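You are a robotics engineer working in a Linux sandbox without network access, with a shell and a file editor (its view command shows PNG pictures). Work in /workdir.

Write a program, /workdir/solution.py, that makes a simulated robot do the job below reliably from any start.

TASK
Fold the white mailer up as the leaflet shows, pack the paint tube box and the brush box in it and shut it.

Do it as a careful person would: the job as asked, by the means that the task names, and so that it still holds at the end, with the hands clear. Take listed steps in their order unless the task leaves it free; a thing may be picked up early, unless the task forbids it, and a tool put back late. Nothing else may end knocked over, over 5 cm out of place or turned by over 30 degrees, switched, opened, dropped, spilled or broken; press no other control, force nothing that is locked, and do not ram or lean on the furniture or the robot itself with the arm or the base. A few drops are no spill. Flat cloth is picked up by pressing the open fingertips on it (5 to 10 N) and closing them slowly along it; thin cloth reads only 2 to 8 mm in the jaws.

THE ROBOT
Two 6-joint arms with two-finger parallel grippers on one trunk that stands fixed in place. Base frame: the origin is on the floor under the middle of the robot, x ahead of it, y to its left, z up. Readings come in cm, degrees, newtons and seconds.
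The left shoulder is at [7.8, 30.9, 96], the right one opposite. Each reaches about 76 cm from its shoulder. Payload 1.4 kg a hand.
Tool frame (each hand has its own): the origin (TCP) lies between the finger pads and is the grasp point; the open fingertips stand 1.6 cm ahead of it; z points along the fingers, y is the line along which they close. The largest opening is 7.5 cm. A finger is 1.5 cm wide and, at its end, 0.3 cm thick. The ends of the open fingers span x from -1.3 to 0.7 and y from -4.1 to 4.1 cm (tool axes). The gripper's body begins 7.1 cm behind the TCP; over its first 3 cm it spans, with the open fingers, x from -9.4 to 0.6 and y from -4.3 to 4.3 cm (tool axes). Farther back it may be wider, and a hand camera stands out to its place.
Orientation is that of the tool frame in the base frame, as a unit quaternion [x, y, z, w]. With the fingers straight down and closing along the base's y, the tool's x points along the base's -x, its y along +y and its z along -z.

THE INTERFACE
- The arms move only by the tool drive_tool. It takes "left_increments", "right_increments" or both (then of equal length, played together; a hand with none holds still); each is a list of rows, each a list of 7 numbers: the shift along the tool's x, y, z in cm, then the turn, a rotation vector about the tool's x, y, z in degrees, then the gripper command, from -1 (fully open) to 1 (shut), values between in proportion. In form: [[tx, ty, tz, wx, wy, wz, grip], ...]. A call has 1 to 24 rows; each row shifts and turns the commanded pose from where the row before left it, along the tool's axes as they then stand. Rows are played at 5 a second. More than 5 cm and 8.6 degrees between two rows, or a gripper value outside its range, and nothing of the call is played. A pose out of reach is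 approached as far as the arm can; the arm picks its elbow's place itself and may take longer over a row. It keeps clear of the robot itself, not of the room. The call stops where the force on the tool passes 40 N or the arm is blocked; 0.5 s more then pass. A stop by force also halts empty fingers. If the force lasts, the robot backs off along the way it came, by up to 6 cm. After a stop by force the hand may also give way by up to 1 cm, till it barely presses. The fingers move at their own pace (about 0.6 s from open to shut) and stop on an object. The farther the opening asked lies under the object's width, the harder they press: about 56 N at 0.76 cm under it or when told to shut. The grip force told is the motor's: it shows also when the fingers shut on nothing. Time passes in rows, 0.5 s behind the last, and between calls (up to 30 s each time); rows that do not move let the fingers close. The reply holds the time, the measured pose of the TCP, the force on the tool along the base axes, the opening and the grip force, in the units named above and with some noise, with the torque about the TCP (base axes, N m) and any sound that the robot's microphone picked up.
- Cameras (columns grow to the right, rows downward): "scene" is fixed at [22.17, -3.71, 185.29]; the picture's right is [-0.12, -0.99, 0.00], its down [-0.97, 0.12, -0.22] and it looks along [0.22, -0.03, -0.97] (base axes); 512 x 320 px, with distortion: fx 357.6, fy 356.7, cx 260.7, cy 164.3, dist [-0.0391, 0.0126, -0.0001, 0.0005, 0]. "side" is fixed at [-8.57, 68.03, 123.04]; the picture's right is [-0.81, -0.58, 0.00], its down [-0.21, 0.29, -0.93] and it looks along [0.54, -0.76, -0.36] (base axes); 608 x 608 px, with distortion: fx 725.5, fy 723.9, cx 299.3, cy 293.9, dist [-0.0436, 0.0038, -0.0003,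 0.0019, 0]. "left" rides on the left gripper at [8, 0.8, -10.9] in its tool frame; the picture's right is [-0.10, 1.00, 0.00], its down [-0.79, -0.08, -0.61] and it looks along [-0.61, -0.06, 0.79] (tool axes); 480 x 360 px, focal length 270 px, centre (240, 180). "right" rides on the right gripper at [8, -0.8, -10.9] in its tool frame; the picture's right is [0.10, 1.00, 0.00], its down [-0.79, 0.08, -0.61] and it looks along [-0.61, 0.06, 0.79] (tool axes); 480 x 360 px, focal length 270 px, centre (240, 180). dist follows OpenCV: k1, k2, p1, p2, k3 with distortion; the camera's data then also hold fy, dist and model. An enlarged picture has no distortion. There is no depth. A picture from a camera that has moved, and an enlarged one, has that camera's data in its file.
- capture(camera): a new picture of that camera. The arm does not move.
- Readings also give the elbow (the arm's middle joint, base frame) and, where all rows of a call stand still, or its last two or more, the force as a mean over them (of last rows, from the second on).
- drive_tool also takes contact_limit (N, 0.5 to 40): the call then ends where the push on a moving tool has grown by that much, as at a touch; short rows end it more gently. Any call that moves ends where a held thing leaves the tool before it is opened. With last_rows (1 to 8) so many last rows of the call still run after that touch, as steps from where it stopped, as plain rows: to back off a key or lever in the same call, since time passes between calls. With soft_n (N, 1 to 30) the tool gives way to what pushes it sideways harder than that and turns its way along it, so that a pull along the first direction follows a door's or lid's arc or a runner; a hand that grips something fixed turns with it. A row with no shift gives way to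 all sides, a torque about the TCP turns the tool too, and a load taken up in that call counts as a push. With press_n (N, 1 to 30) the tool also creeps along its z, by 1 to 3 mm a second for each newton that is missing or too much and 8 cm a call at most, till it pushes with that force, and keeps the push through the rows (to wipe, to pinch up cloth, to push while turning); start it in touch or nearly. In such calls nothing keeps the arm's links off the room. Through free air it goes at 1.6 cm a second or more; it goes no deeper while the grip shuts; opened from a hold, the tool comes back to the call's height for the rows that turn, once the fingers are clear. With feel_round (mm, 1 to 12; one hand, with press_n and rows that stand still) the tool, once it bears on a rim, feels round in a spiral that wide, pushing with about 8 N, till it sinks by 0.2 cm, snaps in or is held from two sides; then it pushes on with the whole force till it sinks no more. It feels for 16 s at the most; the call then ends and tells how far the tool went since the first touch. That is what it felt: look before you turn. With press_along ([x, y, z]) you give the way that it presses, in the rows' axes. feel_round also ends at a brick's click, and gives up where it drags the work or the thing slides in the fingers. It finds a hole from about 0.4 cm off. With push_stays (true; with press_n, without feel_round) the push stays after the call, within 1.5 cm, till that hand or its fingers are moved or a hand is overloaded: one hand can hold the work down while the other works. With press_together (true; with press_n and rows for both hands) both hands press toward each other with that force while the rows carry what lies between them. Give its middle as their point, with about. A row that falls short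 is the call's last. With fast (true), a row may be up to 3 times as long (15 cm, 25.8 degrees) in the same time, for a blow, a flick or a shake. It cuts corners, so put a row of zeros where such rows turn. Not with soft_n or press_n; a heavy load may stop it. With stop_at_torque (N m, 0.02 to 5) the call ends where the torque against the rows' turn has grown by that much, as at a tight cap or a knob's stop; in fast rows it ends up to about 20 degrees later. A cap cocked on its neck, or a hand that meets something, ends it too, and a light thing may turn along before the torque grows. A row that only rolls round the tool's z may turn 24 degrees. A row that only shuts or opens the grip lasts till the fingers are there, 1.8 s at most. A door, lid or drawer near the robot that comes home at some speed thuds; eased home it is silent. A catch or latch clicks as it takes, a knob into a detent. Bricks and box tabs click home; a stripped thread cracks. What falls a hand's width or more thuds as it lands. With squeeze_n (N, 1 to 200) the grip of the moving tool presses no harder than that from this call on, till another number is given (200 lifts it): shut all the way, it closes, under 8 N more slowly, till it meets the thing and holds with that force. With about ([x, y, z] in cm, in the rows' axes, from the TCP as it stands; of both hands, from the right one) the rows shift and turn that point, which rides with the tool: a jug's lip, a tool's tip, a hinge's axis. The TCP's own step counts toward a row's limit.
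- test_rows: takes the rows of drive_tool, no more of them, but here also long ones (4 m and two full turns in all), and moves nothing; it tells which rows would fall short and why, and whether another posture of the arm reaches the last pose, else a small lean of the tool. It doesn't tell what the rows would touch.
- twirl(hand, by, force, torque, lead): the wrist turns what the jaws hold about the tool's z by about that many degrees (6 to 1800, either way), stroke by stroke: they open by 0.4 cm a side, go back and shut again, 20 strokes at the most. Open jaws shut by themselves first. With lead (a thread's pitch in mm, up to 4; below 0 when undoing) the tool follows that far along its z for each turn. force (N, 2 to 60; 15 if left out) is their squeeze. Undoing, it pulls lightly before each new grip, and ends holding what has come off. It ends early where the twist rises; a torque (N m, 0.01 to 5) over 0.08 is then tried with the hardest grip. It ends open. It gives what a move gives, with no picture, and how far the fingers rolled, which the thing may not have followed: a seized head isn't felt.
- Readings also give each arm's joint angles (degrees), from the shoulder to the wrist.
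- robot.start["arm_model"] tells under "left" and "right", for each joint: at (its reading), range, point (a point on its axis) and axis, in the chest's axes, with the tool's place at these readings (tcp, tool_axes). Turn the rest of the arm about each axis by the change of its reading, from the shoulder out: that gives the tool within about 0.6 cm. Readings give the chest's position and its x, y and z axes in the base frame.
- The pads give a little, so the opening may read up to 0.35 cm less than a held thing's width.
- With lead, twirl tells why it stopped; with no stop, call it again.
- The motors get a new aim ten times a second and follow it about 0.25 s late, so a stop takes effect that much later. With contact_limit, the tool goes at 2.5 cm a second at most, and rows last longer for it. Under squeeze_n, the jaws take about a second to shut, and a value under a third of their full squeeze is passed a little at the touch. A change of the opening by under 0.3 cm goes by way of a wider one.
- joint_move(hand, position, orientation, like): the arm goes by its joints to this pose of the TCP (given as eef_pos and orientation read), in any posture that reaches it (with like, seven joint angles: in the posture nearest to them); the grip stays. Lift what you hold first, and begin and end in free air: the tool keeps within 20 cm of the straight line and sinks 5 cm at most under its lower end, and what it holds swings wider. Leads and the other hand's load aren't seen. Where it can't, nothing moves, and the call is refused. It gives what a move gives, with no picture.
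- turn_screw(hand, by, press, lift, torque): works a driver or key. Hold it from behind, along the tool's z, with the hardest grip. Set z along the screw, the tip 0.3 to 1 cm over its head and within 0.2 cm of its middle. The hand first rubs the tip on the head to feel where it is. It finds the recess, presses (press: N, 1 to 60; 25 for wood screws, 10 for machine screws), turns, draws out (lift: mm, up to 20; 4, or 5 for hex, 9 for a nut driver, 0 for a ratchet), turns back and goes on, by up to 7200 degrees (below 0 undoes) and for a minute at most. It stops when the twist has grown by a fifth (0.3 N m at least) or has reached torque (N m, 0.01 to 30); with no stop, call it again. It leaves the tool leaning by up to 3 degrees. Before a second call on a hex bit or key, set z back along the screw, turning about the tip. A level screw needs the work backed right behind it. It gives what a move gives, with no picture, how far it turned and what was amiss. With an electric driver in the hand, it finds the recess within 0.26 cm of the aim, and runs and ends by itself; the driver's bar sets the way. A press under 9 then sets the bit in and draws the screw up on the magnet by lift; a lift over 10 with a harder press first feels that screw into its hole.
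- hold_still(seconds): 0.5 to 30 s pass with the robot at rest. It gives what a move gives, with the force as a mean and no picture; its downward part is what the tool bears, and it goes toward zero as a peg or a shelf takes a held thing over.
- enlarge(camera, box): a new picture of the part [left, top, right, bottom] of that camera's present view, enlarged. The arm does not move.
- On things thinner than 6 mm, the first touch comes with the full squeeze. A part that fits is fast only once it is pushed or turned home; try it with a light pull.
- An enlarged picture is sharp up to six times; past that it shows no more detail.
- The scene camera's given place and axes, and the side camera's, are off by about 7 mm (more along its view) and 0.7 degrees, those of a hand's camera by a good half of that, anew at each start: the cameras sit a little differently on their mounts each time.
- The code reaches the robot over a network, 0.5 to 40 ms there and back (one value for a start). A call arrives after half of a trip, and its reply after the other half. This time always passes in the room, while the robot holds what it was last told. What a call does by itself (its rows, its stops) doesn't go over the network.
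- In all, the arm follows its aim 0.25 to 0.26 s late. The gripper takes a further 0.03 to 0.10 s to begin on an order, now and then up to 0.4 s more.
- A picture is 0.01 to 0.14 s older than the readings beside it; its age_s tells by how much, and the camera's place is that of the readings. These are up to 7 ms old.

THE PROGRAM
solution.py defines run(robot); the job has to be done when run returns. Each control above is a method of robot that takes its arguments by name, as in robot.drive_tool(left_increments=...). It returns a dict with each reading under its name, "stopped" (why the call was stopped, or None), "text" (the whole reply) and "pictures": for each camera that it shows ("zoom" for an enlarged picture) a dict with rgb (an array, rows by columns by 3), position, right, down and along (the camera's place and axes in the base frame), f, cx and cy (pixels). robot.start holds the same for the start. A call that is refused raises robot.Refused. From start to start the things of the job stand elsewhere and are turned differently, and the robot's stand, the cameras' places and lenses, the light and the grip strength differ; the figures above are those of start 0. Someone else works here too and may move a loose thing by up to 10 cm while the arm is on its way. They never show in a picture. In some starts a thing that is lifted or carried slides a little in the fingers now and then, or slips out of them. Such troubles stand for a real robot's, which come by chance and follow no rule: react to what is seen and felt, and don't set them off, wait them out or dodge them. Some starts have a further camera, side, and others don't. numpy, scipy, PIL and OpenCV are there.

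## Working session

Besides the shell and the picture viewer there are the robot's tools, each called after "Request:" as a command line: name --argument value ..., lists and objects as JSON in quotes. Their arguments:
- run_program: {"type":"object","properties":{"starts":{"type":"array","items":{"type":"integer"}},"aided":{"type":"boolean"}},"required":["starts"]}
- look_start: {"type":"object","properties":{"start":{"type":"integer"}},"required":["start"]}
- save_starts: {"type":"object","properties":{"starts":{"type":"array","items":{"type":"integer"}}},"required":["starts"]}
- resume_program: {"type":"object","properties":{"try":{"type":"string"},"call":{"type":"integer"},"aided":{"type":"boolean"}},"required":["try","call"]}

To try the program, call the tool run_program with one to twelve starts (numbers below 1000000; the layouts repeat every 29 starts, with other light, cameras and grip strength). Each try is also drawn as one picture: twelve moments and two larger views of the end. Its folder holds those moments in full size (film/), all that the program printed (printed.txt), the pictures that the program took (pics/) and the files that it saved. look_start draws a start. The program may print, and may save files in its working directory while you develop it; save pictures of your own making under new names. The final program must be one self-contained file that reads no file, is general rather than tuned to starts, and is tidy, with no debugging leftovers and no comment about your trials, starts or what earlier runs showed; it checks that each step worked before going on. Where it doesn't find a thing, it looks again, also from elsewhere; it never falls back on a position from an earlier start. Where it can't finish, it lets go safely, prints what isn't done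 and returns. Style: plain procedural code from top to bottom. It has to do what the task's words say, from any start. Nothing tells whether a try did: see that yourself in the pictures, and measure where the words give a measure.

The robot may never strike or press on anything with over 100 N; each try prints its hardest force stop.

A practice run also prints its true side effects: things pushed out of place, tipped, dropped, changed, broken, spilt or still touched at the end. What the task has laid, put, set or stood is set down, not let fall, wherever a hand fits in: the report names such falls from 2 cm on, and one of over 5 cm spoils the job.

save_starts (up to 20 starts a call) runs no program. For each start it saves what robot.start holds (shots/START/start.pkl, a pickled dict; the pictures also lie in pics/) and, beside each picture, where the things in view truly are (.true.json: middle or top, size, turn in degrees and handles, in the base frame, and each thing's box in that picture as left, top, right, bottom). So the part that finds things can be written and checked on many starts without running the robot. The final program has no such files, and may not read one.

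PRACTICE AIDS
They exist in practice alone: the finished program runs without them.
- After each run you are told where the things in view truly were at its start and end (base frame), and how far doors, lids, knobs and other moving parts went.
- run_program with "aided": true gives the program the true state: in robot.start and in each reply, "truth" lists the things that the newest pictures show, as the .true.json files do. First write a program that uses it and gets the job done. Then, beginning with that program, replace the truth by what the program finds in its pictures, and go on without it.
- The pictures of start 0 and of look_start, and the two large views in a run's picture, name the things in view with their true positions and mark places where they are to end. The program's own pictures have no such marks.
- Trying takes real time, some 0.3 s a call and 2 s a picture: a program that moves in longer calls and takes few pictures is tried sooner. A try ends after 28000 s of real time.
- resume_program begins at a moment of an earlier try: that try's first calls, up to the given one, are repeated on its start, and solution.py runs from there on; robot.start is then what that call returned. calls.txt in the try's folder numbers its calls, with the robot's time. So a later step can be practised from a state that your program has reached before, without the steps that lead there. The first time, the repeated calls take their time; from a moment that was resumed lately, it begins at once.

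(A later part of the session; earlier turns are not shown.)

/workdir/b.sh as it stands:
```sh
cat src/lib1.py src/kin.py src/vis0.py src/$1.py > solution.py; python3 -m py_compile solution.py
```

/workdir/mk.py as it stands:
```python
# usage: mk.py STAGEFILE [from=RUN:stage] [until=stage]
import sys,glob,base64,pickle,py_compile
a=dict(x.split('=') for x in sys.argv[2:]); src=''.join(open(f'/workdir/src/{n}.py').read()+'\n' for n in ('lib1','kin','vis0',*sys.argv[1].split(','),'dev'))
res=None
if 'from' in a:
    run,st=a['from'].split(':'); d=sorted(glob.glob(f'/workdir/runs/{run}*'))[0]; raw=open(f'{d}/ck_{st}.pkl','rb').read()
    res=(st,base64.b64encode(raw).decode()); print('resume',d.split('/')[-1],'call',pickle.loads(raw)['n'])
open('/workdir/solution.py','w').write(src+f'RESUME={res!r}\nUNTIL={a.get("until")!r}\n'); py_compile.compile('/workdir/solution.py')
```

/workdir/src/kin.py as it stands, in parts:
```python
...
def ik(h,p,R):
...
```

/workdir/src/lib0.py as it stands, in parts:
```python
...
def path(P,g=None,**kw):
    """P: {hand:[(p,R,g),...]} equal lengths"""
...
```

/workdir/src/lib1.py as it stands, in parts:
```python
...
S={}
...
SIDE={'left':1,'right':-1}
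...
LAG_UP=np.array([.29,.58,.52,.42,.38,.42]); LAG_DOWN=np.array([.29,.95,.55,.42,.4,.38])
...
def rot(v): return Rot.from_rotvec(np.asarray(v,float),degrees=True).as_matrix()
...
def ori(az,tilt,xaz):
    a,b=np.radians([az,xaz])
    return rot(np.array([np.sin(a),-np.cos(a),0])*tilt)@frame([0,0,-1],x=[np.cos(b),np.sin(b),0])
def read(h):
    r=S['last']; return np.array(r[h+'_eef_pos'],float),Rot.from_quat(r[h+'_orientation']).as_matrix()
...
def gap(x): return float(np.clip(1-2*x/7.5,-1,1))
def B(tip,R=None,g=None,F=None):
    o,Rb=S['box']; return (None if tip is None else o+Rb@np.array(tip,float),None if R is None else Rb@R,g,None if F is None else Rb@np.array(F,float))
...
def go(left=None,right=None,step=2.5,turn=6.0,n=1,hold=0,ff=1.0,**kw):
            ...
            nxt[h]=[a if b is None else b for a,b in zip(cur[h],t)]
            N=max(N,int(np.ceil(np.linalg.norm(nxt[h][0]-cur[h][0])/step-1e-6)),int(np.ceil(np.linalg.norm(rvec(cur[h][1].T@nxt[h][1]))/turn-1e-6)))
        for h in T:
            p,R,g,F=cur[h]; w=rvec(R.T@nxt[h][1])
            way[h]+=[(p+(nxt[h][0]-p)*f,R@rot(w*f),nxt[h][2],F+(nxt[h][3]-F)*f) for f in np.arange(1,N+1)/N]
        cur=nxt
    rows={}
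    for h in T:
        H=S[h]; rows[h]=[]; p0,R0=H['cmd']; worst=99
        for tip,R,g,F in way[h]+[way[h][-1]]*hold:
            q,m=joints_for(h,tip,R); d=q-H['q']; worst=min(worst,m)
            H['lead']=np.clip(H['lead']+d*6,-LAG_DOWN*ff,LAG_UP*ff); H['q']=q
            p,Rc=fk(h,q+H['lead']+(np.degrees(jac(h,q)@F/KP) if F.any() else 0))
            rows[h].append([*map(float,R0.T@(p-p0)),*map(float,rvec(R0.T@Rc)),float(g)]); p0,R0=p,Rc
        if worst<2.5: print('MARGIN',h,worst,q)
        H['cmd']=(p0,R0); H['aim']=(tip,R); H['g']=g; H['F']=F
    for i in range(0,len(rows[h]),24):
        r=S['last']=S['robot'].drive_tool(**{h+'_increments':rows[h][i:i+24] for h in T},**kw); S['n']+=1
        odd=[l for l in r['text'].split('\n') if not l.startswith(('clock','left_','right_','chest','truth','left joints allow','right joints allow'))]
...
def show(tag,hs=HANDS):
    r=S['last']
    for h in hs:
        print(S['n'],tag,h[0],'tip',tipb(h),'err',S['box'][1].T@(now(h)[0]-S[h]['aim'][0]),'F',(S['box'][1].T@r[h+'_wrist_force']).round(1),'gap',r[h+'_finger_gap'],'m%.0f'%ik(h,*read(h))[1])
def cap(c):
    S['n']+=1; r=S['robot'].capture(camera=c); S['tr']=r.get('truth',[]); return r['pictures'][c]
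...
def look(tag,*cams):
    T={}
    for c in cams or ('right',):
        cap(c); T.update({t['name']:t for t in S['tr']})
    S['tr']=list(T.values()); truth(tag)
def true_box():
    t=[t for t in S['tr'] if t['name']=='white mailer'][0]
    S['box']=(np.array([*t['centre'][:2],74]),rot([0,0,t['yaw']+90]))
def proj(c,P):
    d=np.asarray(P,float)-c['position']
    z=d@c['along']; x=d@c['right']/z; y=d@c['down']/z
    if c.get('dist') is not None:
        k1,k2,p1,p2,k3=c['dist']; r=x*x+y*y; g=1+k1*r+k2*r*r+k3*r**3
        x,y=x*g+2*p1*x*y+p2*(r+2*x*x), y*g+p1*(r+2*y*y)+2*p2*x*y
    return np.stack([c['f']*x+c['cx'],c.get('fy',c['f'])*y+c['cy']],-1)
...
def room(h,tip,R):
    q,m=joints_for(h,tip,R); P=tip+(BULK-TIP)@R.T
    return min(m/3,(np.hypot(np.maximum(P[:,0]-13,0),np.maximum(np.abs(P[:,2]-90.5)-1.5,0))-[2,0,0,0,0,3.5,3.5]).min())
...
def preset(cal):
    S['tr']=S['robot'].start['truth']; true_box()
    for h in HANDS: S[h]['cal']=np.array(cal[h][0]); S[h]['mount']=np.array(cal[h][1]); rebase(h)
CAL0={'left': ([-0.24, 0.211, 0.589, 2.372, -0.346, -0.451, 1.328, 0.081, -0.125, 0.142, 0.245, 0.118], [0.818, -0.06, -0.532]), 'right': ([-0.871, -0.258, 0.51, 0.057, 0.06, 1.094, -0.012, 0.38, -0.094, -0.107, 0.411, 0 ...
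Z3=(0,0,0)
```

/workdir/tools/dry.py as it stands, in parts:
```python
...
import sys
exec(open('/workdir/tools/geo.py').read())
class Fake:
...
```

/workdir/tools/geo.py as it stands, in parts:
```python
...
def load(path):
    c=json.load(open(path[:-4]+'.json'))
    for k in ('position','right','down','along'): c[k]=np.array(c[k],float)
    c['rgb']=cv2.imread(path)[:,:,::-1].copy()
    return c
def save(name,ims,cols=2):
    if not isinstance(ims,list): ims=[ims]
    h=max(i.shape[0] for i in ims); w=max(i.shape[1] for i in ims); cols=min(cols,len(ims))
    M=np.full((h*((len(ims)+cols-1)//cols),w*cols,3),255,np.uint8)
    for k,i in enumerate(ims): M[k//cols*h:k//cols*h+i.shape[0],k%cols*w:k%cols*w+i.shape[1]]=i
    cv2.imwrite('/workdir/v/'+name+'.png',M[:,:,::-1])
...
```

Request:
run_program --starts '[0]' --aided true

```text
start 0: the program ran to its end; ended at 35 s after 34 calls; force stops 0; side effects: none; picture: runs/027_start0/film.png
truly, at the start (base frame, cm): white mailer middle [41.1, -4.9, 74.1], turned -91.0 degrees; paint tube box middle [55.9, -25.3, 76.0], turned -133.0 degrees; white mailer inside top [41.5, -4.9, 74.3], turned -91.0 degrees; brush box middle [56.6, 11.4, 75.5], turned -61.0 degrees; white mailer right inner wall middle [40.9, -21.2, 74.1], turned to 0.0 degrees (shut 90.0, open 0.0); white mailer left inner wall middle [41.3, 11.4, 74.1], turned to -0.0 degrees (shut 90.0, open 0.0); white mailer left wall top middle [41.2, 8.7, 74.1], turned to -0.0 degrees (shut 90.0, open 0.0); white mailer right wall top middle [40.9, -18.5, 74.1], turned to -0.0 degrees (shut 90.0, open 0.0)
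truly, at the end (base frame, cm): white mailer middle [39.2, -4.2, 74.4], turned -92.0 degrees; paint tube box middle [55.9, -25.3, 76.0], turned -133.0 degrees; white mailer inside top [39.6, -4.2, 74.6], turned -92.0 degrees; brush box middle [56.6, 11.4, 75.5], turned -61.0 degrees; white mailer right inner wall middle [38.8, -20.4, 75.3], turned to 10.1 degrees (shut 90.0, open 0.0); white mailer right wall top middle [38.8, -17.8, 74.6], turned to 4.5 degrees (shut 90.0, open 0.0); white mailer right outer wall middle [38.9, -15.0, 74.5], turned to 1.1 degrees (shut 90.0, open 0.0); white mailer right back ear middle [45.6, -14.2, 74.4], turned to 0.1 degrees (shut 90.0, open 0.0); white mailer left wall top middle [39.6, 9.4, 74.5], turned to 0.2 degrees (shut 90.0, open 0.0); white mailer left inner wall middle [39.7, 12.1, 74.6], turned to 0.0 degrees (shut 90.0, open 0.0); white mailer left outer wall middle [39.5, 6.6, 74.5], turned to 1.1 degrees (shut 90.0, open 0.0); white mailer left back ear middle [46.1, 5.5, 74.4], turned to 1.2 degrees (shut 90.0, open 0.0); white mailer right front ear middle [32.2, -13.8, 74.9], turned to 0.0 degrees (shut 90.0, open 0.0); white mailer right lid wing middle [52.4, -13.5, 75.1], turned to 0.2 degrees (shut 90.0, open 0.0); white mailer left front ear middle [32.8, 5.9, 75.0], turned to 1.3 degrees (shut 90.0, open 0.0); white mailer left lid wing middle [52.9, 4.3, 75.1], turned to 0.8 degrees (shut 90.0, open 0.0)
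truly, parts that move: white mailer right inner wall turns from 90 (shut) to 0 (open) degrees: 0 at the start, 0 to 23.7 on the way, 10.1 at the end; white mailer left inner wall turns from 90 (shut) to 0 (open) degrees: -0 at the start, -0.1 to -0 on the way, 0 at the end; white mailer left wall top turns from 90 (shut) to 0 (open) degrees: -0 at the start, -0 to 0.2 on the way, 0.2 at the end; white mailer right wall top turns from 90 (shut) to 0 (open) degrees: -0 at the start, -0 to 16.2 on the way, 4.5 at the end; white mailer right outer wall turns from 90 (shut) to 0 (open) degrees: -0 at the start, -0 to 4.9 on the way, 1.1 at the end; white mailer left outer wall turns from 90 (shut) to 0 (open) degrees: -0 at the start, -0 to 1.1 on the way, 1.1 at the end; white mailer right back ear turns from 90 (shut) to 0 (open) degrees: 0 at the start, 0 to 0.1 on the way, 0.1 at the end; white mailer left back ear turns from 90 (shut) to 0 (open) degrees: 0 at the start, 0 to 1.2 on the way, 1.2 at the end
== start at call 0, t=0
3 touch l tip [ 1.3  16.93  0.23] err [-0.34 -0.34 -0.03] F [-1.4  3.4 -0.3] gap 3.03 m42
3 touch r tip [  1.72 -17.31   0.34] err [ 0.08 -0.04  0.08] F [ 0.1 -3.7  0.1] gap 3.04 m42
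5 under l tip [ 1.31 17.68  0.23] err [-0.32  0.4  -0.03] F [ 0.   3.6 -0.5] gap 3.07 m41
5 under r tip [  2.91 -14.91   1.57] err [ 0.83 -1.3   0.02] F [-0.7 -4.3  1.1] gap 3.04 m39
6 under Lbe=1 Lfe=1 Lwing=1 Rin=6 Rout=5 Rtop=6 [([40.9, -4.3, 74.1], -90.0, 0)]
7 shut l tip [ 1.36 16.9   0.22] err [-0.28 -0.38 -0.04] F [-1.8  1.4 -0.2] gap 3.04 m42
7 shut r tip [  2.67 -14.73   0.89] err [ 0.59 -0.26  0.36] F [ 0.  -0.1  1.4] gap 0.21 m41
8 shut Lbe=1 Lfe=1 Lwing=1 Rin=21 Rout=2 Rtop=16 [([40.4, -5.1, 74.2], -92.0, 0)]
11 held Lbe=1 Lfe=1 Rin=21 Rout=2 Rtop=16 [([40.3, -5.1, 74.2], -91.0, 0)]
== scoop at call 11, t=17
12 up r tip [  3.1  -14.62   1.72] err [ 0.7  -0.15  0.43] F [-1.1 -0.2  1. ] gap 0.22 m45
14 up back=11 Lbe=1 Lfe=1 Rin=21 Rout=4 Rtop=15 [([40.4, -5.2, 76.1], -90.0, 18)]
17 down back=0 Lbe=1 Lfe=1 Rin=22 Rout=2 Rtop=15 [([39.6, -4.9, 74.2], -90.0, 0)]
18 up r tip [  3.29 -14.41   2.37] err [0.49 0.07 0.61] F [-1.4 -0.2  1.5] gap 0.22 m45
20 up back=19 Lbe=1 Lfe=1 Rin=22 Rout=3 Rtop=14 [([40.8, -5.0, 78.1], -90.0, 33)]
23 down back=5 Lbe=1 Lwing=1 Rin=22 Rout=2 Rtop=14 [([39.5, -4.7, 74.1], -90.0, 0)]
24 up r tip [  3.62 -14.37   2.6 ] err [0.49 0.11 0.59] F [-0.4  0.2  1.4] gap 0.2 m45
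26 up back=29 Lbe=1 Lfe=1 Rin=21 Rout=3 Rtop=14 [([41.2, -5.0, 78.6], -89.0, 43)]
29 down back=10 Lbe=1 Lwing=1 Rin=24 Rout=1 Rtop=14 [([39.4, -4.7, 74.1], -90.0, 0)]
34 free Lbe=1 Lfe=1 Lwing=1 Lout=1 Rin=10 Rout=1 Rtop=4 [([39.2, -4.2, 74.5], -92.0, 4)]
== crease at call 34, t=35
```

```bash
cd /workdir; ls runs/027_start0/pics | grep png | tr '\n' ' '; cat tools/mont.py; d=runs/027_start0/pics; python3 tools/mont.py v/a.png 3 0.8 $(ls $d/*_left.png | tail -4) $(ls $d/*_right.png | tail -1) $(ls $d/*side.png | tail -1)
```

```text
000_left.png 000_right.png 000_scene.png 000_side.png 008_right.png 010_right.png 012_right.png 013_left.png 016_left.png 017_right.png 019_left.png 020_right.png 022_left.png 023_right.png 026_left.png 027_right.png 029_left.png 030_right.png 033_left.png 034_right.png 037_left.png 038_right.png 039_side.png import sys
from PIL import Image, ImageDraw
def mont(files,out,cols=3,scale=1.0,label=True):
    ims=[Image.open(f).convert('RGB') for f in files]
    ims=[i.resize((int(i.width*scale),int(i.height*scale)),Image.LANCZOS) for i in ims]
    w=max(i.width for i in ims);h=max(i.height for i in ims)
    rows=(len(ims)+cols-1)//cols
    M=Image.new('RGB',(w*cols,h*rows))
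    for k,i in enumerate(ims):
        M.paste(i,((k%cols)*w,(k//cols)*h))
        if label:
            d=ImageDraw.Draw(M); t='/'.join(files[k].replace('/pics','').split('/')[-2:])[:-4]
            d.rectangle([(k%cols)*w,(k//cols)*h,(k%cols)*w+6*len(t)+4,(k//cols)*h+12],fill=(0,0,0))
            d.text(((k%cols)*w+2,(k//cols)*h),t,fill=(255,255,0))
    M.save(out)
if __name__=='__main__':
    mont(sys.argv[4:],sys.argv[1],int(sys.argv[2]),float(sys.argv[3]))
```

View /workdir/v/a.png

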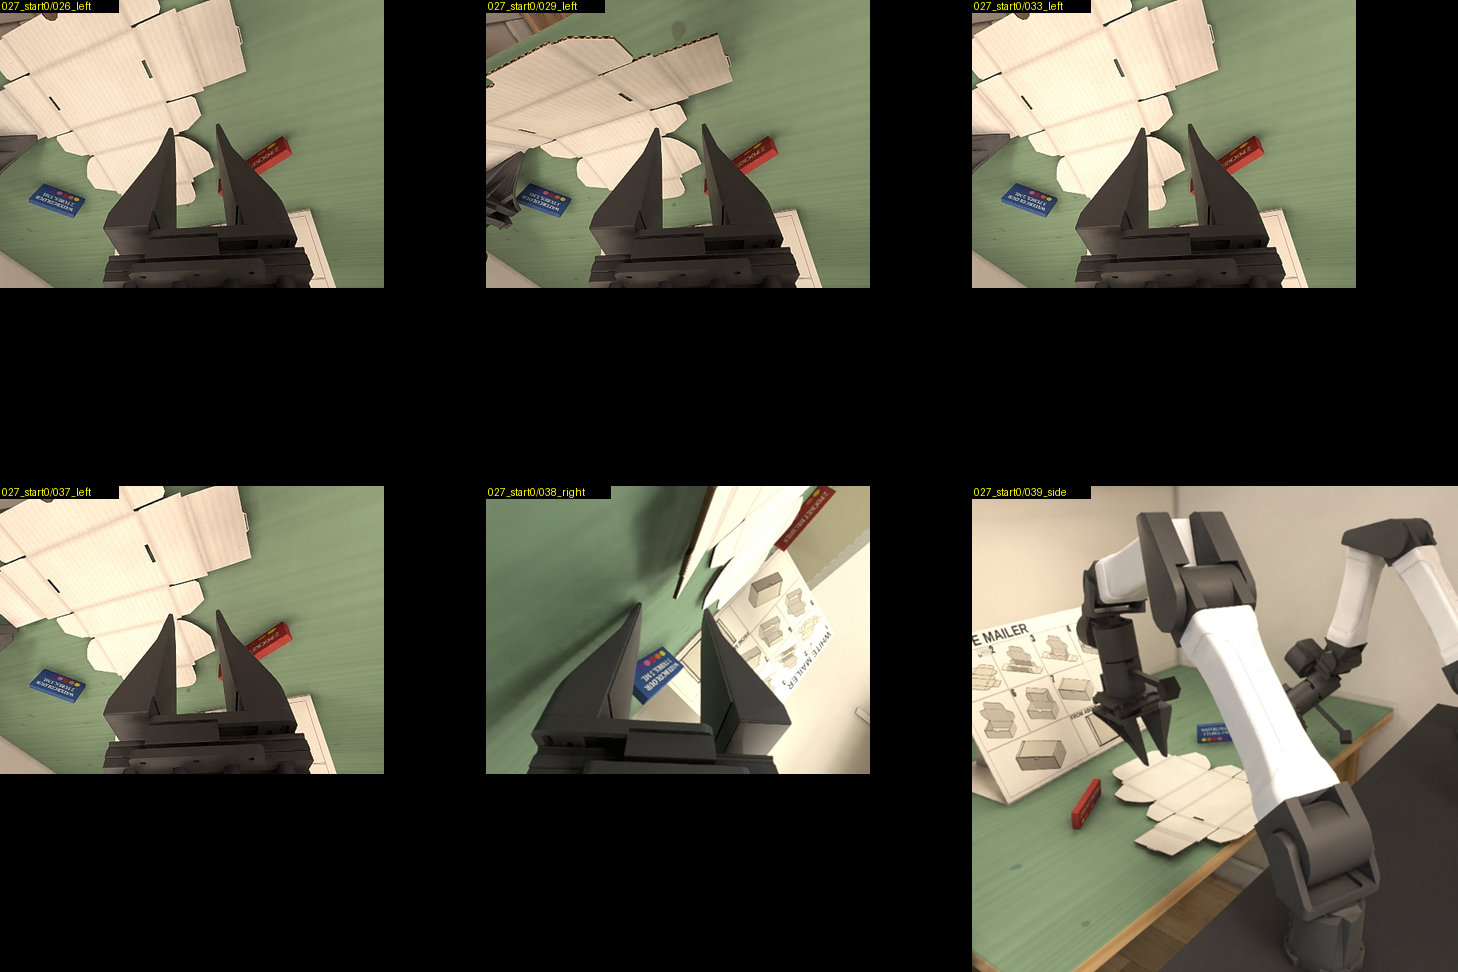

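```bash
cd /workdir; python3 - <<'E'
s=open('src/lib1.py').read()
s=s.replace("""        H=S[h]; rows[h]=[]; p0,R0=H['cmd']; worst=99
""","""        H=S[h]; rows[h]=[]; p0,R0=H['cmd']; worst=99
        q=ik(h,*read(h))[0]; H['lead']=np.clip(H['lead']+H['q']-q,-LAG_DOWN,LAG_UP); H['q']=q
""")
s=s.replace("def true_box():\n    t=[t for t in S['tr'] if t['name']=='white mailer'][0]\n    S['box']=(np.array([*t['centre'][:2],74]),rot([0,0,t['yaw']+90]))",
"""def thing(name):
    t=[t for t in S['tr'] if t['name']==name]
    if not t: cap('scene'); t=[t for t in S['tr'] if t['name']==name]
    return t[0]
def true_box():
    t=thing('white mailer'); S['box']=(np.array([*t['centre'][:2],74]),rot([0,0,t['yaw']+90]))""")
open('src/lib1.py','w').write(s)
E
cat > src/s1.py <<'E'
def pad(s,v,w,lean=8,fwd=-3,yaw=15,F=None,g=3,U=2.6,grip=None):
    R=rot([0,0,-s*yaw])@ori(-90*s,lean,180)@rot([0,-fwd,0]); return B(np.array([U,v*s,w])-s*R[:,1]*g/2+.6*R[:,0],R,gap(g) if grip is None else grip,F)
def about(t,point,turn,shift=Z3):
    o,Rb=S['box']; c=o+Rb@np.array(point,float); Q=rot(Rb@np.array(turn,float)); return (c+Q@(t[0]-c)+Rb@np.array(shift,float),Q@t[1],*t[2:])
def up(t,dz,g=None): return (t[0]+[0,0,dz],t[1],g)
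def polar(side,r,a,v,off=0):
    a=np.radians(a); return np.array([side*(4.4+r*np.cos(a)+off*np.sin(a)),v,.15+r*np.sin(a)-off*np.cos(a)])
ITEMS={R_:('paint tube box',4.),L_:('brush box',3.)}
def start(): preset(CAL0)
def park():
    T={};P={}
    for h,(name,H) in ITEMS.items():
        t=thing(name); az=(t['yaw']+90)%180-90; p=np.array([*t['centre'][:2],74+H-2.2])
        lean=next((a for a in range(0,50,3) if min(room(h,p+[0,0,z],ori(az,a,az+180)) for z in (0,7))>2),45)
        T[h]=(p,ori(az,lean,az+180),gap(4.5)); az=-10*SIDE[h]; P[h]=(np.array([48,42*SIDE[h],p[2]+.05]),ori(az,lean,az+180),None); print(h,p,az,lean)
    go(**{h:[up(t,7,gap(4.5)),t] for h,t in T.items()}); go(**T,n=2)
    go(**{h:(None,None,1) for h in T},n=5,squeeze_n=20); show('grip')
    go(**{h:[up(T[h],2),up(P[h],2),up(P[h],.3)] for h in T}); go(**P,n=3)
    go(**{h:(None,None,gap(4.5)) for h in T},n=3,squeeze_n=200); go(**{h:up(P[h],8) for h in T}); look('parked','scene')
    print([(t['centre'],t['yaw'],t['tilt']) for t in S['tr'] if t['name'].endswith('box')])
def scoop():
    low=.02; s=-1; A,Bk=R_,L_
    go(**{h:[pad(s,19.3,6),pad(s,19.2,.6)] for h,s in SIDE.items()})
    go(**{h:[pad(s,19.1,low),pad(s,19.1,low,F=[0,0,-1])] for h,s in SIDE.items()},step=.3,n=2)
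    go(**{h:pad(s,18.55,low,F=[0,-2.5*s,-.7]) for h,s in SIDE.items()},n=4); show('touch')
    go(**{A:[pad(s,18.45,1.8,F=[0,-2.5*s,0]),pad(s,18.45,1.8,8,30,15),pad(s,18.45,1.8,50,30,0)]},step=.6,turn=8)
    go(**{A:[pad(s,16,1.2,50,30,0,F=[0,-s,0]),pad(s,14.8,.6,50,30,0,F=[0,-s,0])]},step=.6); show('under')
    go(**{A:[pad(s,14.8,.6,50,30,0,g=g,F=Z3) for g in (2.4,1.8,1.2,.6)]+[pad(s,14.8,.6,50,30,0,g=.3,grip=1)]},n=2,hold=2); show('shut')
    go(**{Bk:[pad(-s,19.5,2,F=Z3),pad(-s,16,12)]}); look('held',A,Bk); true_box()
def crease():
    t=S[R_]['aim']; path=[about(t,[4.4,0,0],[0,b,0],[0,0,-.3*b/45]) for b in np.linspace(0,45,5)]
    go(right=path,hold=5); show('up',[R_]); look('up',L_,R_)
    go(right=[about(p,[0,0,0],[0,0,0],[0,3*k/4,0]) for k,p in enumerate(path[::-1])]); look('down',L_,R_); true_box()
    go(right=[pad(-1,14.8,.6,50,30,0,g=g) for g in (1,2,3,4)],n=2); go(right=[pad(-1,20,.6,50,30,0,g=4),pad(-1,22,6,50,30,0,g=4)]); look('free',L_,R_); true_box()
def press(h,u,v,g,R,N=10,high=7):
    go(**{h:[B([u,v,high],R,gap(g),Z3),B([u,v,.8])]}); go(**{h:B([u,v,.25],F=[0,0,-N])},n=4); show('press',[h])
def lid_up():
    press(L_,-1.2,5,4.5,ori(-90,20,90)); look('pressed',L_,R_); true_box()
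    R=ori(90,45,180)@rot([0,-15,0])
    go(right=[B([13.5,-14,5],R,1),B([13.5,-13,.5]),B([13.5,-9,.5])]); show('under',[R_]); look('under',L_,R_)
    go(right=[B(polar(1,9-2*min(1,a/70),a,-9+3*np.clip((a-30)/50,0,1),.75),ori(90,45,180)@rot([0,-15*max(0,1-a/50),0]),1,1.2*np.array([-np.sin(np.radians(a)),0,np.cos(np.radians(a))])) for a in np.linspace(10,95,10)]); show('raised'); look('raised',L_,R_,'side')
STAGES=[start,park,scoop,crease,lid_up]
E
python3 mk.py s1; python3 tools/dry.py 0 2>&1 | tail; rm -f ck_*.pkl
```

```text
(no output)
```

Request:
run_program --starts '[0]' --aided true

```text
start 0: the program ran to its end; ended at 53 s after 38 calls; force stops 0; side effects: mailer is still touched; picture: runs/028_start0/film.png
truly, at the start (base frame, cm): white mailer middle [41.1, -4.9, 74.1], turned -91.0 degrees; paint tube box middle [55.9, -25.3, 76.0], turned -133.0 degrees; white mailer inside top [41.5, -4.9, 74.3], turned -91.0 degrees; brush box middle [56.6, 11.4, 75.5], turned -61.0 degrees; white mailer right inner wall middle [40.9, -21.2, 74.1], turned to 0.0 degrees (shut 90.0, open 0.0); white mailer left inner wall middle [41.3, 11.4, 74.1], turned to -0.0 degrees (shut 90.0, open 0.0); white mailer left wall top middle [41.2, 8.7, 74.1], turned to -0.0 degrees (shut 90.0, open 0.0); white mailer right wall top middle [40.9, -18.5, 74.1], turned to -0.0 degrees (shut 90.0, open 0.0)
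truly, at the end (base frame, cm): white mailer middle [39.4, -1.4, 74.1], turned -93.0 degrees; paint tube box middle [48.2, -41.7, 76.0], turned -170.0 degrees; white mailer inside top [39.8, -1.5, 74.3], turned -93.0 degrees; brush box middle [49.5, 37.4, 75.5], turned -13.0 degrees; white mailer left outer wall middle [40.0, 9.3, 74.2], turned to 0.8 degrees (shut 90.0, open 0.0); white mailer left front ear middle [33.3, 8.8, 74.2], turned to 1.0 degrees (shut 90.0, open 0.0); white mailer front wall middle [32.6, -1.0, 74.2], turned to 0.2 degrees (shut 90.0, open 0.0); white mailer left wall top middle [40.2, 12.1, 74.2], turned to 0.3 degrees (shut 90.0, open 0.0); white mailer right back ear middle [45.4, -11.7, 74.6], turned to 0.1 degrees (shut 90.0, open 0.0); white mailer left back ear middle [46.6, 8.0, 74.6], turned to 1.0 degrees (shut 90.0, open 0.0); white mailer right outer wall middle [38.7, -12.2, 74.2], turned to 0.5 degrees (shut 90.0, open 0.0); white mailer back wall middle [46.2, -1.8, 74.6], turned to 10.0 degrees (shut 90.0, open 0.0); white mailer right wall top middle [38.6, -15.0, 74.2], turned to 7.1 degrees (shut 90.0, open 0.0); white mailer left inner wall middle [40.3, 14.8, 74.3], turned to 0.1 degrees (shut 90.0, open 0.0); white mailer right lid wing middle [52.1, -11.0, 76.3], turned to 19.0 degrees (shut 90.0, open 0.0); white mailer right inner wall middle [38.4, -17.6, 74.9], turned to 6.7 degrees (shut 90.0, open 0.0)
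truly, parts that move: white mailer right inner wall turns from 90 (shut) to 0 (open) degrees: 0 at the start, 0 to 17.7 on the way, 6.7 at the end; white mailer left inner wall turns from 90 (shut) to 0 (open) degrees: -0 at the start, -0 to 0.1 on the way, 0.1 at the end; white mailer left wall top turns from 90 (shut) to 0 (open) degrees: -0 at the start, -0 to 0.3 on the way, 0.3 at the end; white mailer right wall top turns from 90 (shut) to 0 (open) degrees: -0 at the start, -0 to 18.5 on the way, 7.1 at the end; white mailer left lid wing turns from 90 (shut) to 0 (open) degrees: 0 at the start, 0 to 0.7 on the way, 0.7 at the end; white mailer left back ear turns from 90 (shut) to 0 (open) degrees: 0 at the start, 0 to 1 on the way, 1 at the end; white mailer right lid wing turns from 90 (shut) to 0 (open) degrees: 0 at the start, -3.1 to 19 on the way, 19 at the end; white mailer right back ear turns from 90 (shut) to 0 (open) degrees: 0 at the start, 0 to 0.1 on the way, 0.1 at the end
== start at call 0, t=0
right [ 55.9 -25.3  75.8] 10 6
left [56.6 11.4 74.8] -10 15
3 grip l tip [15.05 16.5   0.6 ] err [-0.16 -0.06 -0.2 ] F [-1.3  0.3  0.3] gap 1.15 m25
3 grip r tip [ 15.19 -20.16   1.68] err [ 0.04 -0.02 -0.12] F [-1.2 -1.2 -0.3] gap 1.16 m20
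8 parked  [([41.1, -4.9, 74.1], -91.0, 0)]
[([48.2, -41.7, 76.0], -170.0, 90), ([49.5, 37.4, 75.5], -13.0, 90)]
== park at call 8, t=16
11 touch l tip [ 1.5  16.94  0.23] err [-0.14 -0.34 -0.03] F [-1.1  2.7 -0.3] gap 3.02 m42
11 touch r tip [  1.7  -17.38   0.32] err [ 0.06 -0.11  0.06] F [-2.2 -4.   0.7] gap 2.98 m41
13 under l tip [ 1.38 17.12  0.22] err [-0.26 -0.16 -0.04] F [-1.2  2.8  0.9] gap 3.02 m42
13 under r tip [  2.55 -14.35   1.54] err [ 0.47 -0.75 -0.02] F [ 0.2 -3.9  2. ] gap 2.97 m40
14 shut l tip [ 1.39 16.84  0.22] err [-0.25 -0.43 -0.04] F [-1.5  2.   0.6] gap 2.99 m41
14 shut r tip [  2.65 -14.63   0.95] err [ 0.57 -0.16  0.43] F [-0.1 -1.2  0.8] gap 0.23 m41
17 held Lbe=1 Lfe=1 Rin=18 Rout=5 Rtop=17 [([40.4, -5.2, 74.2], -92.0, 0)]
== scoop at call 17, t=33
18 up r tip [  4.38 -14.04   1.83] err [0.58 0.07 0.79] F [-2.8 -0.7  1.5] gap 0.22 m45
20 up back=30 Lbe=1 Lfe=1 Rin=18 Rwing=1 Rout=3 Rtop=18 [([41.4, -5.3, 78.2], -90.0, 42)]
23 down back=12 Lbe=1 Lwing=1 Rin=17 Rwing=1 Rout=4 Rtop=18 [([39.9, -2.3, 74.2], -91.0, 0)]
27 free Lbe=1 Lfe=1 Lwing=1 Lout=1 Rin=7 Rwing=1 Rout=1 Rtop=7 [([39.2, -1.6, 75.0], -95.0, 11)]
== crease at call 27, t=43
29 press l tip [-1.54  5.22  0.25] err [-0.34  0.22  0.  ] F [-0.5 -0.8 11.8] gap 4.47 m63
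31 pressed back=11 Lbe=1 Lfe=1 Lwing=1 Lout=1 Rin=7 Rout=1 Rtop=7 [([39.1, -1.5, 74.1], -95.0, 0)]
32 under r tip [ 13.94 -10.41   0.32] err [ 0.44 -1.41 -0.18] F [-0.8 -4.2  1.5] gap 0.0 m51
34 under back=10 Lbe=1 Lfe=1 Lout=1 Rwing=-3 Rout=1 Rtop=7 [([39.3, -1.5, 74.1], -94.0, 0)]
35 raised l tip [-1.37  5.21  0.23] err [-0.28  0.3  -0.02] F [-1.4 -0.1 12.8] gap 4.47 m63
35 raised r tip [ 3.81 -6.19  6.93] err [-0.73 -0.19 -0.26] F [ 2.   0.7 -0.2] gap 0.0 m46
38 raised back=10 Lbe=1 Lfe=1 Lout=1 Rin=7 Rwing=19 Rout=0 Rtop=7 [([39.4, -1.4, 74.1], -93.0, 0)]
== lid_up at call 38, t=53
```

```bash
cd /workdir; python3 -c "
from PIL import Image
i=Image.open('runs/028_start0/film.png'); print(i.size); i.resize((i.width*3//4,i.height*3//4),Image.LANCZOS).save('v/a.png')"; ls runs/028_start0/film
```

```text
(1280, 1000)
00_0s.png
01_5s.png
02_12s.png
03_16s.png
04_22s.png
05_28s.png
06_28s.png
07_33s.png
08_39s.png
09_47s.png
10_53s.png
11_53s.png
```

View /workdir/v/a.png

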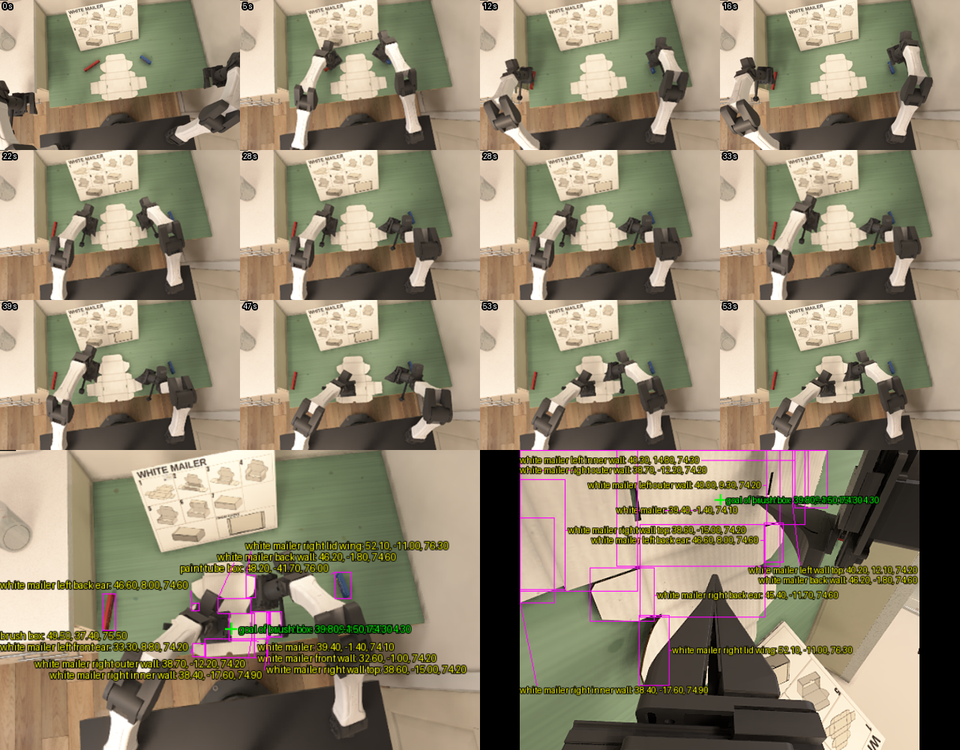

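```bash
cd /workdir; cat > /tmp/a.py <<'E'
exec(open('tools/geo.py').read())
ims=[]
for n in range(20):
    c=load(f'shots/{n}/pics/000_scene.png')
    s=2.0
    u=np.arange(100,10,-1/s); v=np.arange(75,-75,-1/s); V,U=np.meshgrid(v,u)
    q=proj(c,np.stack([U,V,np.full_like(U,74)],-1)).astype(np.float32)
    im=cv2.remap(c['rgb'],q[...,0]-.5,q[...,1]-.5,cv2.INTER_CUBIC)
    for y in range(-60,61,20):
        x=int((75-y)*s); cv2.line(im,(x,170),(x,180),(255,0,0)); cv2.putText(im,str(y),(x-8,168),0,.3,(255,0,0))
    cv2.putText(im,str(n),(270,16),0,.5,(255,255,0),2)
    ims.append(im)
save('a',ims,4)
E
python3 /tmp/a.py
```

```text
(no output)
```

View /workdir/v/a.png

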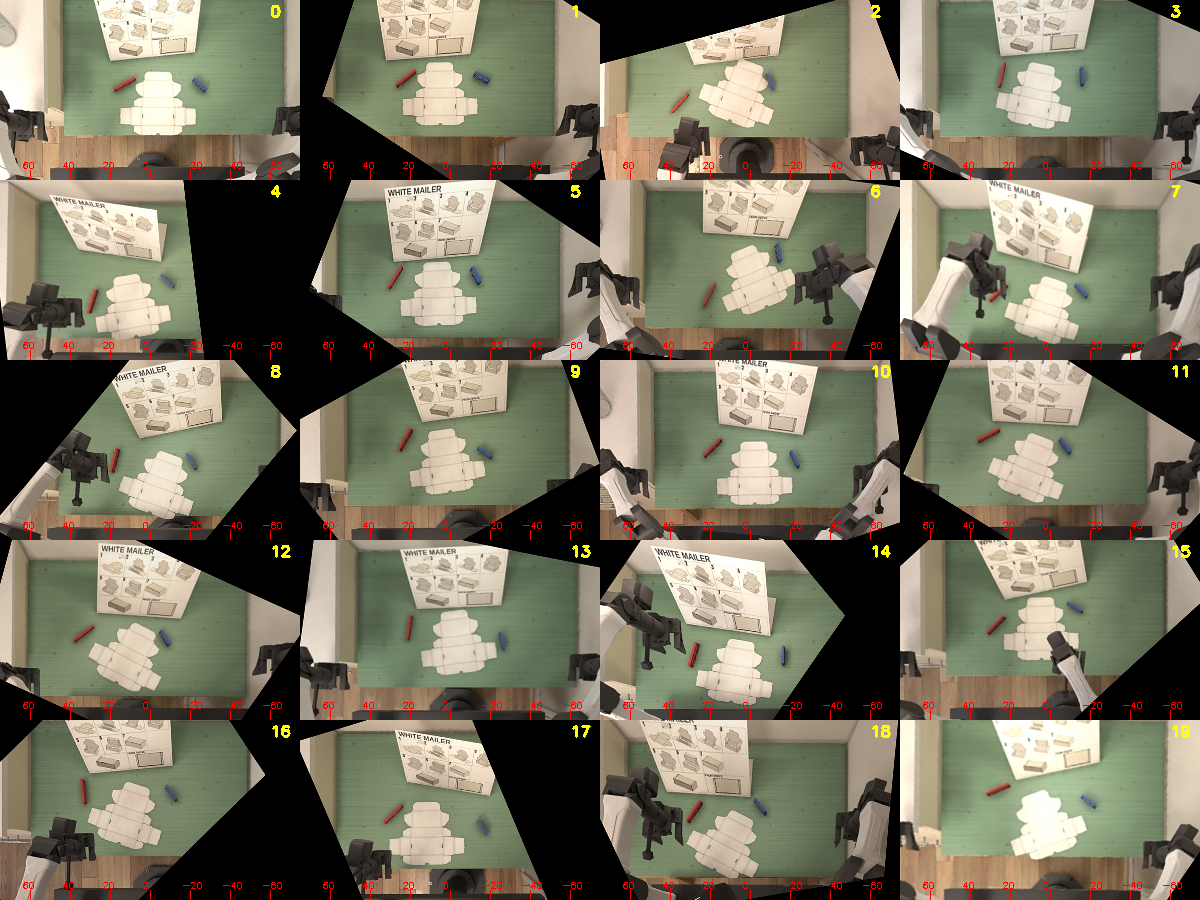

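```bash
cd /workdir; python3 - <<'E'
s=open('src/s1.py').read()
s=s.replace("np.array([48,42*SIDE[h],p[2]+.05])","np.array([53,33*SIDE[h]-4,p[2]+.05])").replace("az=-10*SIDE[h];","az=0;")
a=s.index("    R=ori(90,45,180)@rot([0,-15,0])")
s=s[:a]+'''    R=lambda f:ori(90,50,180)@rot([0,-f,0])
    go(right=[B([19.5,-11,5],R(15),1),B([19.5,-9,.4]),B([19.5,-5.3,.4])]); show('under',[R_]); look('under',L_,R_)
    def at(a,r,v,f,T): return B(polar(1,r,a,v,.2+1.3*np.cos(np.radians(a))+.55*np.sin(np.radians(a))),R(f),1,T*np.array([-np.sin(np.radians(a)),0,np.cos(np.radians(a))]))
    for a0,a1 in ((10,45),(45,70),(70,90)):
        go(right=[at(a,14.7,-5.3,15-20*min(1,a/70),.7) for a in np.linspace(a0,a1,5)]); show('raised',[R_]); look('raised',L_,R_)
    go(right=at(90,4,-5.3,-5,2.5)); show('low'); look('low',L_,R_,'side','scene')
STAGES=[start,park,scoop,crease,lid_up]
'''
open('src/s1.py','w').write(s)
E
python3 mk.py s1; python3 tools/dry.py 0 2>&1 | tail; rm -f ck_*.pkl
```

```text
  !! call 35 hh 8.7 f+1_2/cam body 29.3 table 1.9 reach 1
  !! call 38 hh 6.4 body/f+1_0 body 28.3 table 9.8 reach 1
```

Request:
run_program --starts '[0]' --aided true

```text
start 0: the program ran to its end; ended at 57 s after 48 calls; force stops 0; side effects: mailer is still touched; mailer lid is still touched; mailer flap is still touched; picture: runs/029_start0/film.png
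truly, at the start (base frame, cm): white mailer middle [41.1, -4.9, 74.1], turned -91.0 degrees; paint tube box middle [55.9, -25.3, 76.0], turned -133.0 degrees; white mailer inside top [41.5, -4.9, 74.3], turned -91.0 degrees; brush box middle [56.6, 11.4, 75.5], turned -61.0 degrees; white mailer right inner wall middle [40.9, -21.2, 74.1], turned to 0.0 degrees (shut 90.0, open 0.0); white mailer left inner wall middle [41.3, 11.4, 74.1], turned to -0.0 degrees (shut 90.0, open 0.0); white mailer left wall top middle [41.2, 8.7, 74.1], turned to -0.0 degrees (shut 90.0, open 0.0); white mailer right wall top middle [40.9, -18.5, 74.1], turned to -0.0 degrees (shut 90.0, open 0.0)
truly, at the end (base frame, cm): white mailer middle [39.0, -0.6, 74.1], turned -95.0 degrees; paint tube box middle [53.2, -36.6, 76.0], turned -180.0 degrees; white mailer inside top [39.4, -0.7, 74.3], turned -95.0 degrees; brush box middle [53.2, 28.8, 75.5], turned 0.0 degrees; white mailer right lid wing middle [43.4, -10.0, 83.3], turned to 1.3 degrees (shut 90.0, open 0.0); white mailer left outer wall middle [40.0, 10.1, 74.2], turned to 0.9 degrees (shut 90.0, open 0.0); white mailer right back ear middle [42.7, -10.9, 76.4], turned to 0.5 degrees (shut 90.0, open 0.0); white mailer lid middle [44.3, -1.1, 83.3], turned to 2.1 degrees (shut 90.0, open 0.0); white mailer left front ear middle [33.3, 9.8, 74.2], turned to 0.9 degrees (shut 90.0, open 0.0); white mailer left back ear middle [44.6, 8.7, 76.4], turned to 0.9 degrees (shut 90.0, open 0.0); white mailer back wall middle [43.7, -1.1, 76.6], turned to 83.5 degrees (shut 90.0, open 0.0); white mailer left wall top middle [40.3, 12.9, 74.2], turned to -0.0 degrees (shut 90.0, open 0.0); white mailer front wall middle [32.2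, 0.0, 74.2], turned to 0.4 degrees (shut 90.0, open 0.0); white mailer right outer wall middle [38.0, -11.4, 74.2], turned to 0.2 degrees (shut 90.0, open 0.0); white mailer left lid wing middle [45.1, 7.7, 83.3], turned to 0.7 degrees (shut 90.0, open 0.0); white mailer left inner wall middle [40.5, 15.6, 74.3], turned to -0.1 degrees (shut 90.0, open 0.0)
truly, parts that move: white mailer right inner wall turns from 90 (shut) to 0 (open) degrees: 0 at the start, 0 to 23.9 on the way, 10.4 at the end; white mailer left inner wall turns from 90 (shut) to 0 (open) degrees: -0 at the start, -0.1 to -0 on the way, -0.1 at the end; white mailer left wall top turns from 90 (shut) to 0 (open) degrees: -0 at the start, -0.1 to 0.1 on the way, -0 at the end; white mailer right wall top turns from 90 (shut) to 0 (open) degrees: -0 at the start, -0 to 16 on the way, 4.5 at the end; white mailer left lid wing turns from 90 (shut) to 0 (open) degrees: 0 at the start, 0 to 0.7 on the way, 0.7 at the end; white mailer left back ear turns from 90 (shut) to 0 (open) degrees: 0 at the start, 0 to 0.9 on the way, 0.9 at the end; white mailer right lid wing turns from 90 (shut) to 0 (open) degrees: 0 at the start, 0 to 1.4 on the way, 1.3 at the end; white mailer right back ear turns from 90 (shut) to 0 (open) degrees: 0 at the start, 0 to 0.5 on the way, 0.5 at the end
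53.2, 28.8, 75.5], 0.0, 90)]
== park at call 8, t=15
11 touch l tip [ 1.32 17.21  0.2 ] err [-0.32 -0.06 -0.06] F [-0.6  3.4  0. ] gap 2.98 m41
11 touch r tip [  1.82 -17.12   0.34] err [0.18 0.16 0.08] F [-0.  -2.9  1. ] gap 2.97 m41
13 under l tip [ 1.43 17.6   0.18] err [-0.21  0.33 -0.08] F [-1.2  5.3  0.3] gap 3.0 m41
13 under r tip [  3.08 -15.02   1.53] err [ 1.   -1.42 -0.02] F [ 0.4 -4.2  1.7] gap 2.99 m40
14 shut l tip [ 1.41 17.12  0.17] err [-0.23 -0.16 -0.09] F [-0.8  1.8  0.8] gap 2.98 m42
14 shut r tip [  2.72 -14.72   1.  ] err [ 0.64 -0.24  0.47] F [ 0.  -1.4  1.1] gap 0.22 m41
17 held Lbe=1 Lfe=1 Rin=21 Rout=2 Rtop=16 [([40.4, -4.9, 74.2], -91.0, 0)]
== scoop at call 17, t=31
18 up r tip [  4.21 -14.37   1.98] err [0.59 0.1  0.76] F [-1.7 -0.4  1.6] gap 0.21 m46
20 up back=31 Lbe=1 Lfe=1 Rin=23 Rwing=1 Rout=1 Rtop=15 [([41.5, -4.9, 78.3], -90.0, 42)]
23 down back=12 Lbe=1 Lwing=1 Rbe=0 Rin=24 Rwing=1 Rout=1 Rtop=14 [([39.8, -1.8, 74.2], -91.0, 0)]
27 free back=11 Lbe=1 Lfe=1 Lwing=1 Lout=1 Rbe=0 Rin=10 Rwing=1 Rout=1 Rtop=4 [([39.1, -0.7, 74.2], -95.0, 1)]
== crease at call 27, t=41
29 press l tip [-1.46  5.31  0.24] err [-0.26  0.31 -0.01] F [ 0.3 -0.2 10.7] gap 4.46 m62
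31 pressed back=11 Lbe=1 Lfe=1 Lwing=1 Lout=1 Rbe=0 Rin=10 Rout=1 Rtop=4 [([39.1, -0.7, 74.1], -95.0, 0)]
32 under r tip [19.59 -5.37  0.64] err [ 0.09 -0.07  0.24] F [-0.9 -0.9  0.3] gap 0.02 m47
34 under back=11 Lbe=1 Lfe=1 Lwing=1 Lout=1 lid=0 Rbe=0 Rwing=1 [([39.1, -0.7, 74.1], -95.0, 0)]
35 raised r tip [15.81 -5.92  8.39] err [-0.05 -0.62 -1.08] F [ 1.1 -0.8 -3.6] gap 0.02 m42
37 raised back=35 Lbe=1 Lfe=1 Lwing=1 Lout=1 lid=9 Rbe=0 Rwing=1 [([39.1, -0.7, 74.3], -95.0, 1)]
38 raised r tip [10.76 -6.1  12.48] err [ 0.24 -0.8  -1.09] F [ 4.  -1.6 -1.6] gap 0.02 m37
40 raised back=60 Lbe=1 Lfe=1 Lwing=1 Lout=1 lid=10 Rbe=0 Rwing=1 [([39.1, -0.7, 74.2], -95.0, 1)]
41 TEXT ['the left forearm leant on something, up to 7 N']
41 raised r tip [ 6.4  -5.81 14.11] err [ 1.25 -0.51 -0.74] F [ 4.5 -1.1 -1.7] gap 0.02 m41
43 raised back=80 Lbe=1 Lfe=1 Lwing=1 Lout=1 lid=8 Rbe=0 Rwing=1 tuck flap=-2 [([39.1, -0.7, 74.2], -95.0, 0)]
44 TEXT ['the left forearm leant on something, up to 10 N']
44 low l tip [-1.45  5.34  0.26] err [-0.25  0.34  0.01] F [-2.   0.9  6.1] gap 4.43 m63
44 low r tip [ 5.52 -4.95  5.45] err [0.37 0.35 1.3 ] F [2.8 0.2 1.1] gap 0.02 m37
48 low back=84 Lbe=1 Lfe=1 Lwing=1 Lout=1 lid=2 Rbe=0 Rwing=1 [([39.0, -0.6, 74.1], -95.0, 0)]
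== lid_up at call 48, t=56
```

```bash
cd /workdir; d=runs/029_start0/pics; python3 tools/mont.py v/a.png 2 1 $(ls $d/*_left.png | tail -1) $(ls $d/*_right.png | tail -1) $(ls $d/*side.png | tail -1) $(ls $d/*scene.png | tail -1); python3 -c "
from PIL import Image
i=Image.open('/workdir/v/a.png'); a=i.crop((0,0,1216,360)); b=i.crop((0,608+120,1216,608+480)); c=i.crop((608,608,1216,608+360)); M=Image.new('RGB',(1216,720)); M.paste(a,(0,0)); M.paste(b,(0,360)); M.paste(c,(608,360)); M.save('/workdir/v/a.png')"
```

```text
(no output)
```

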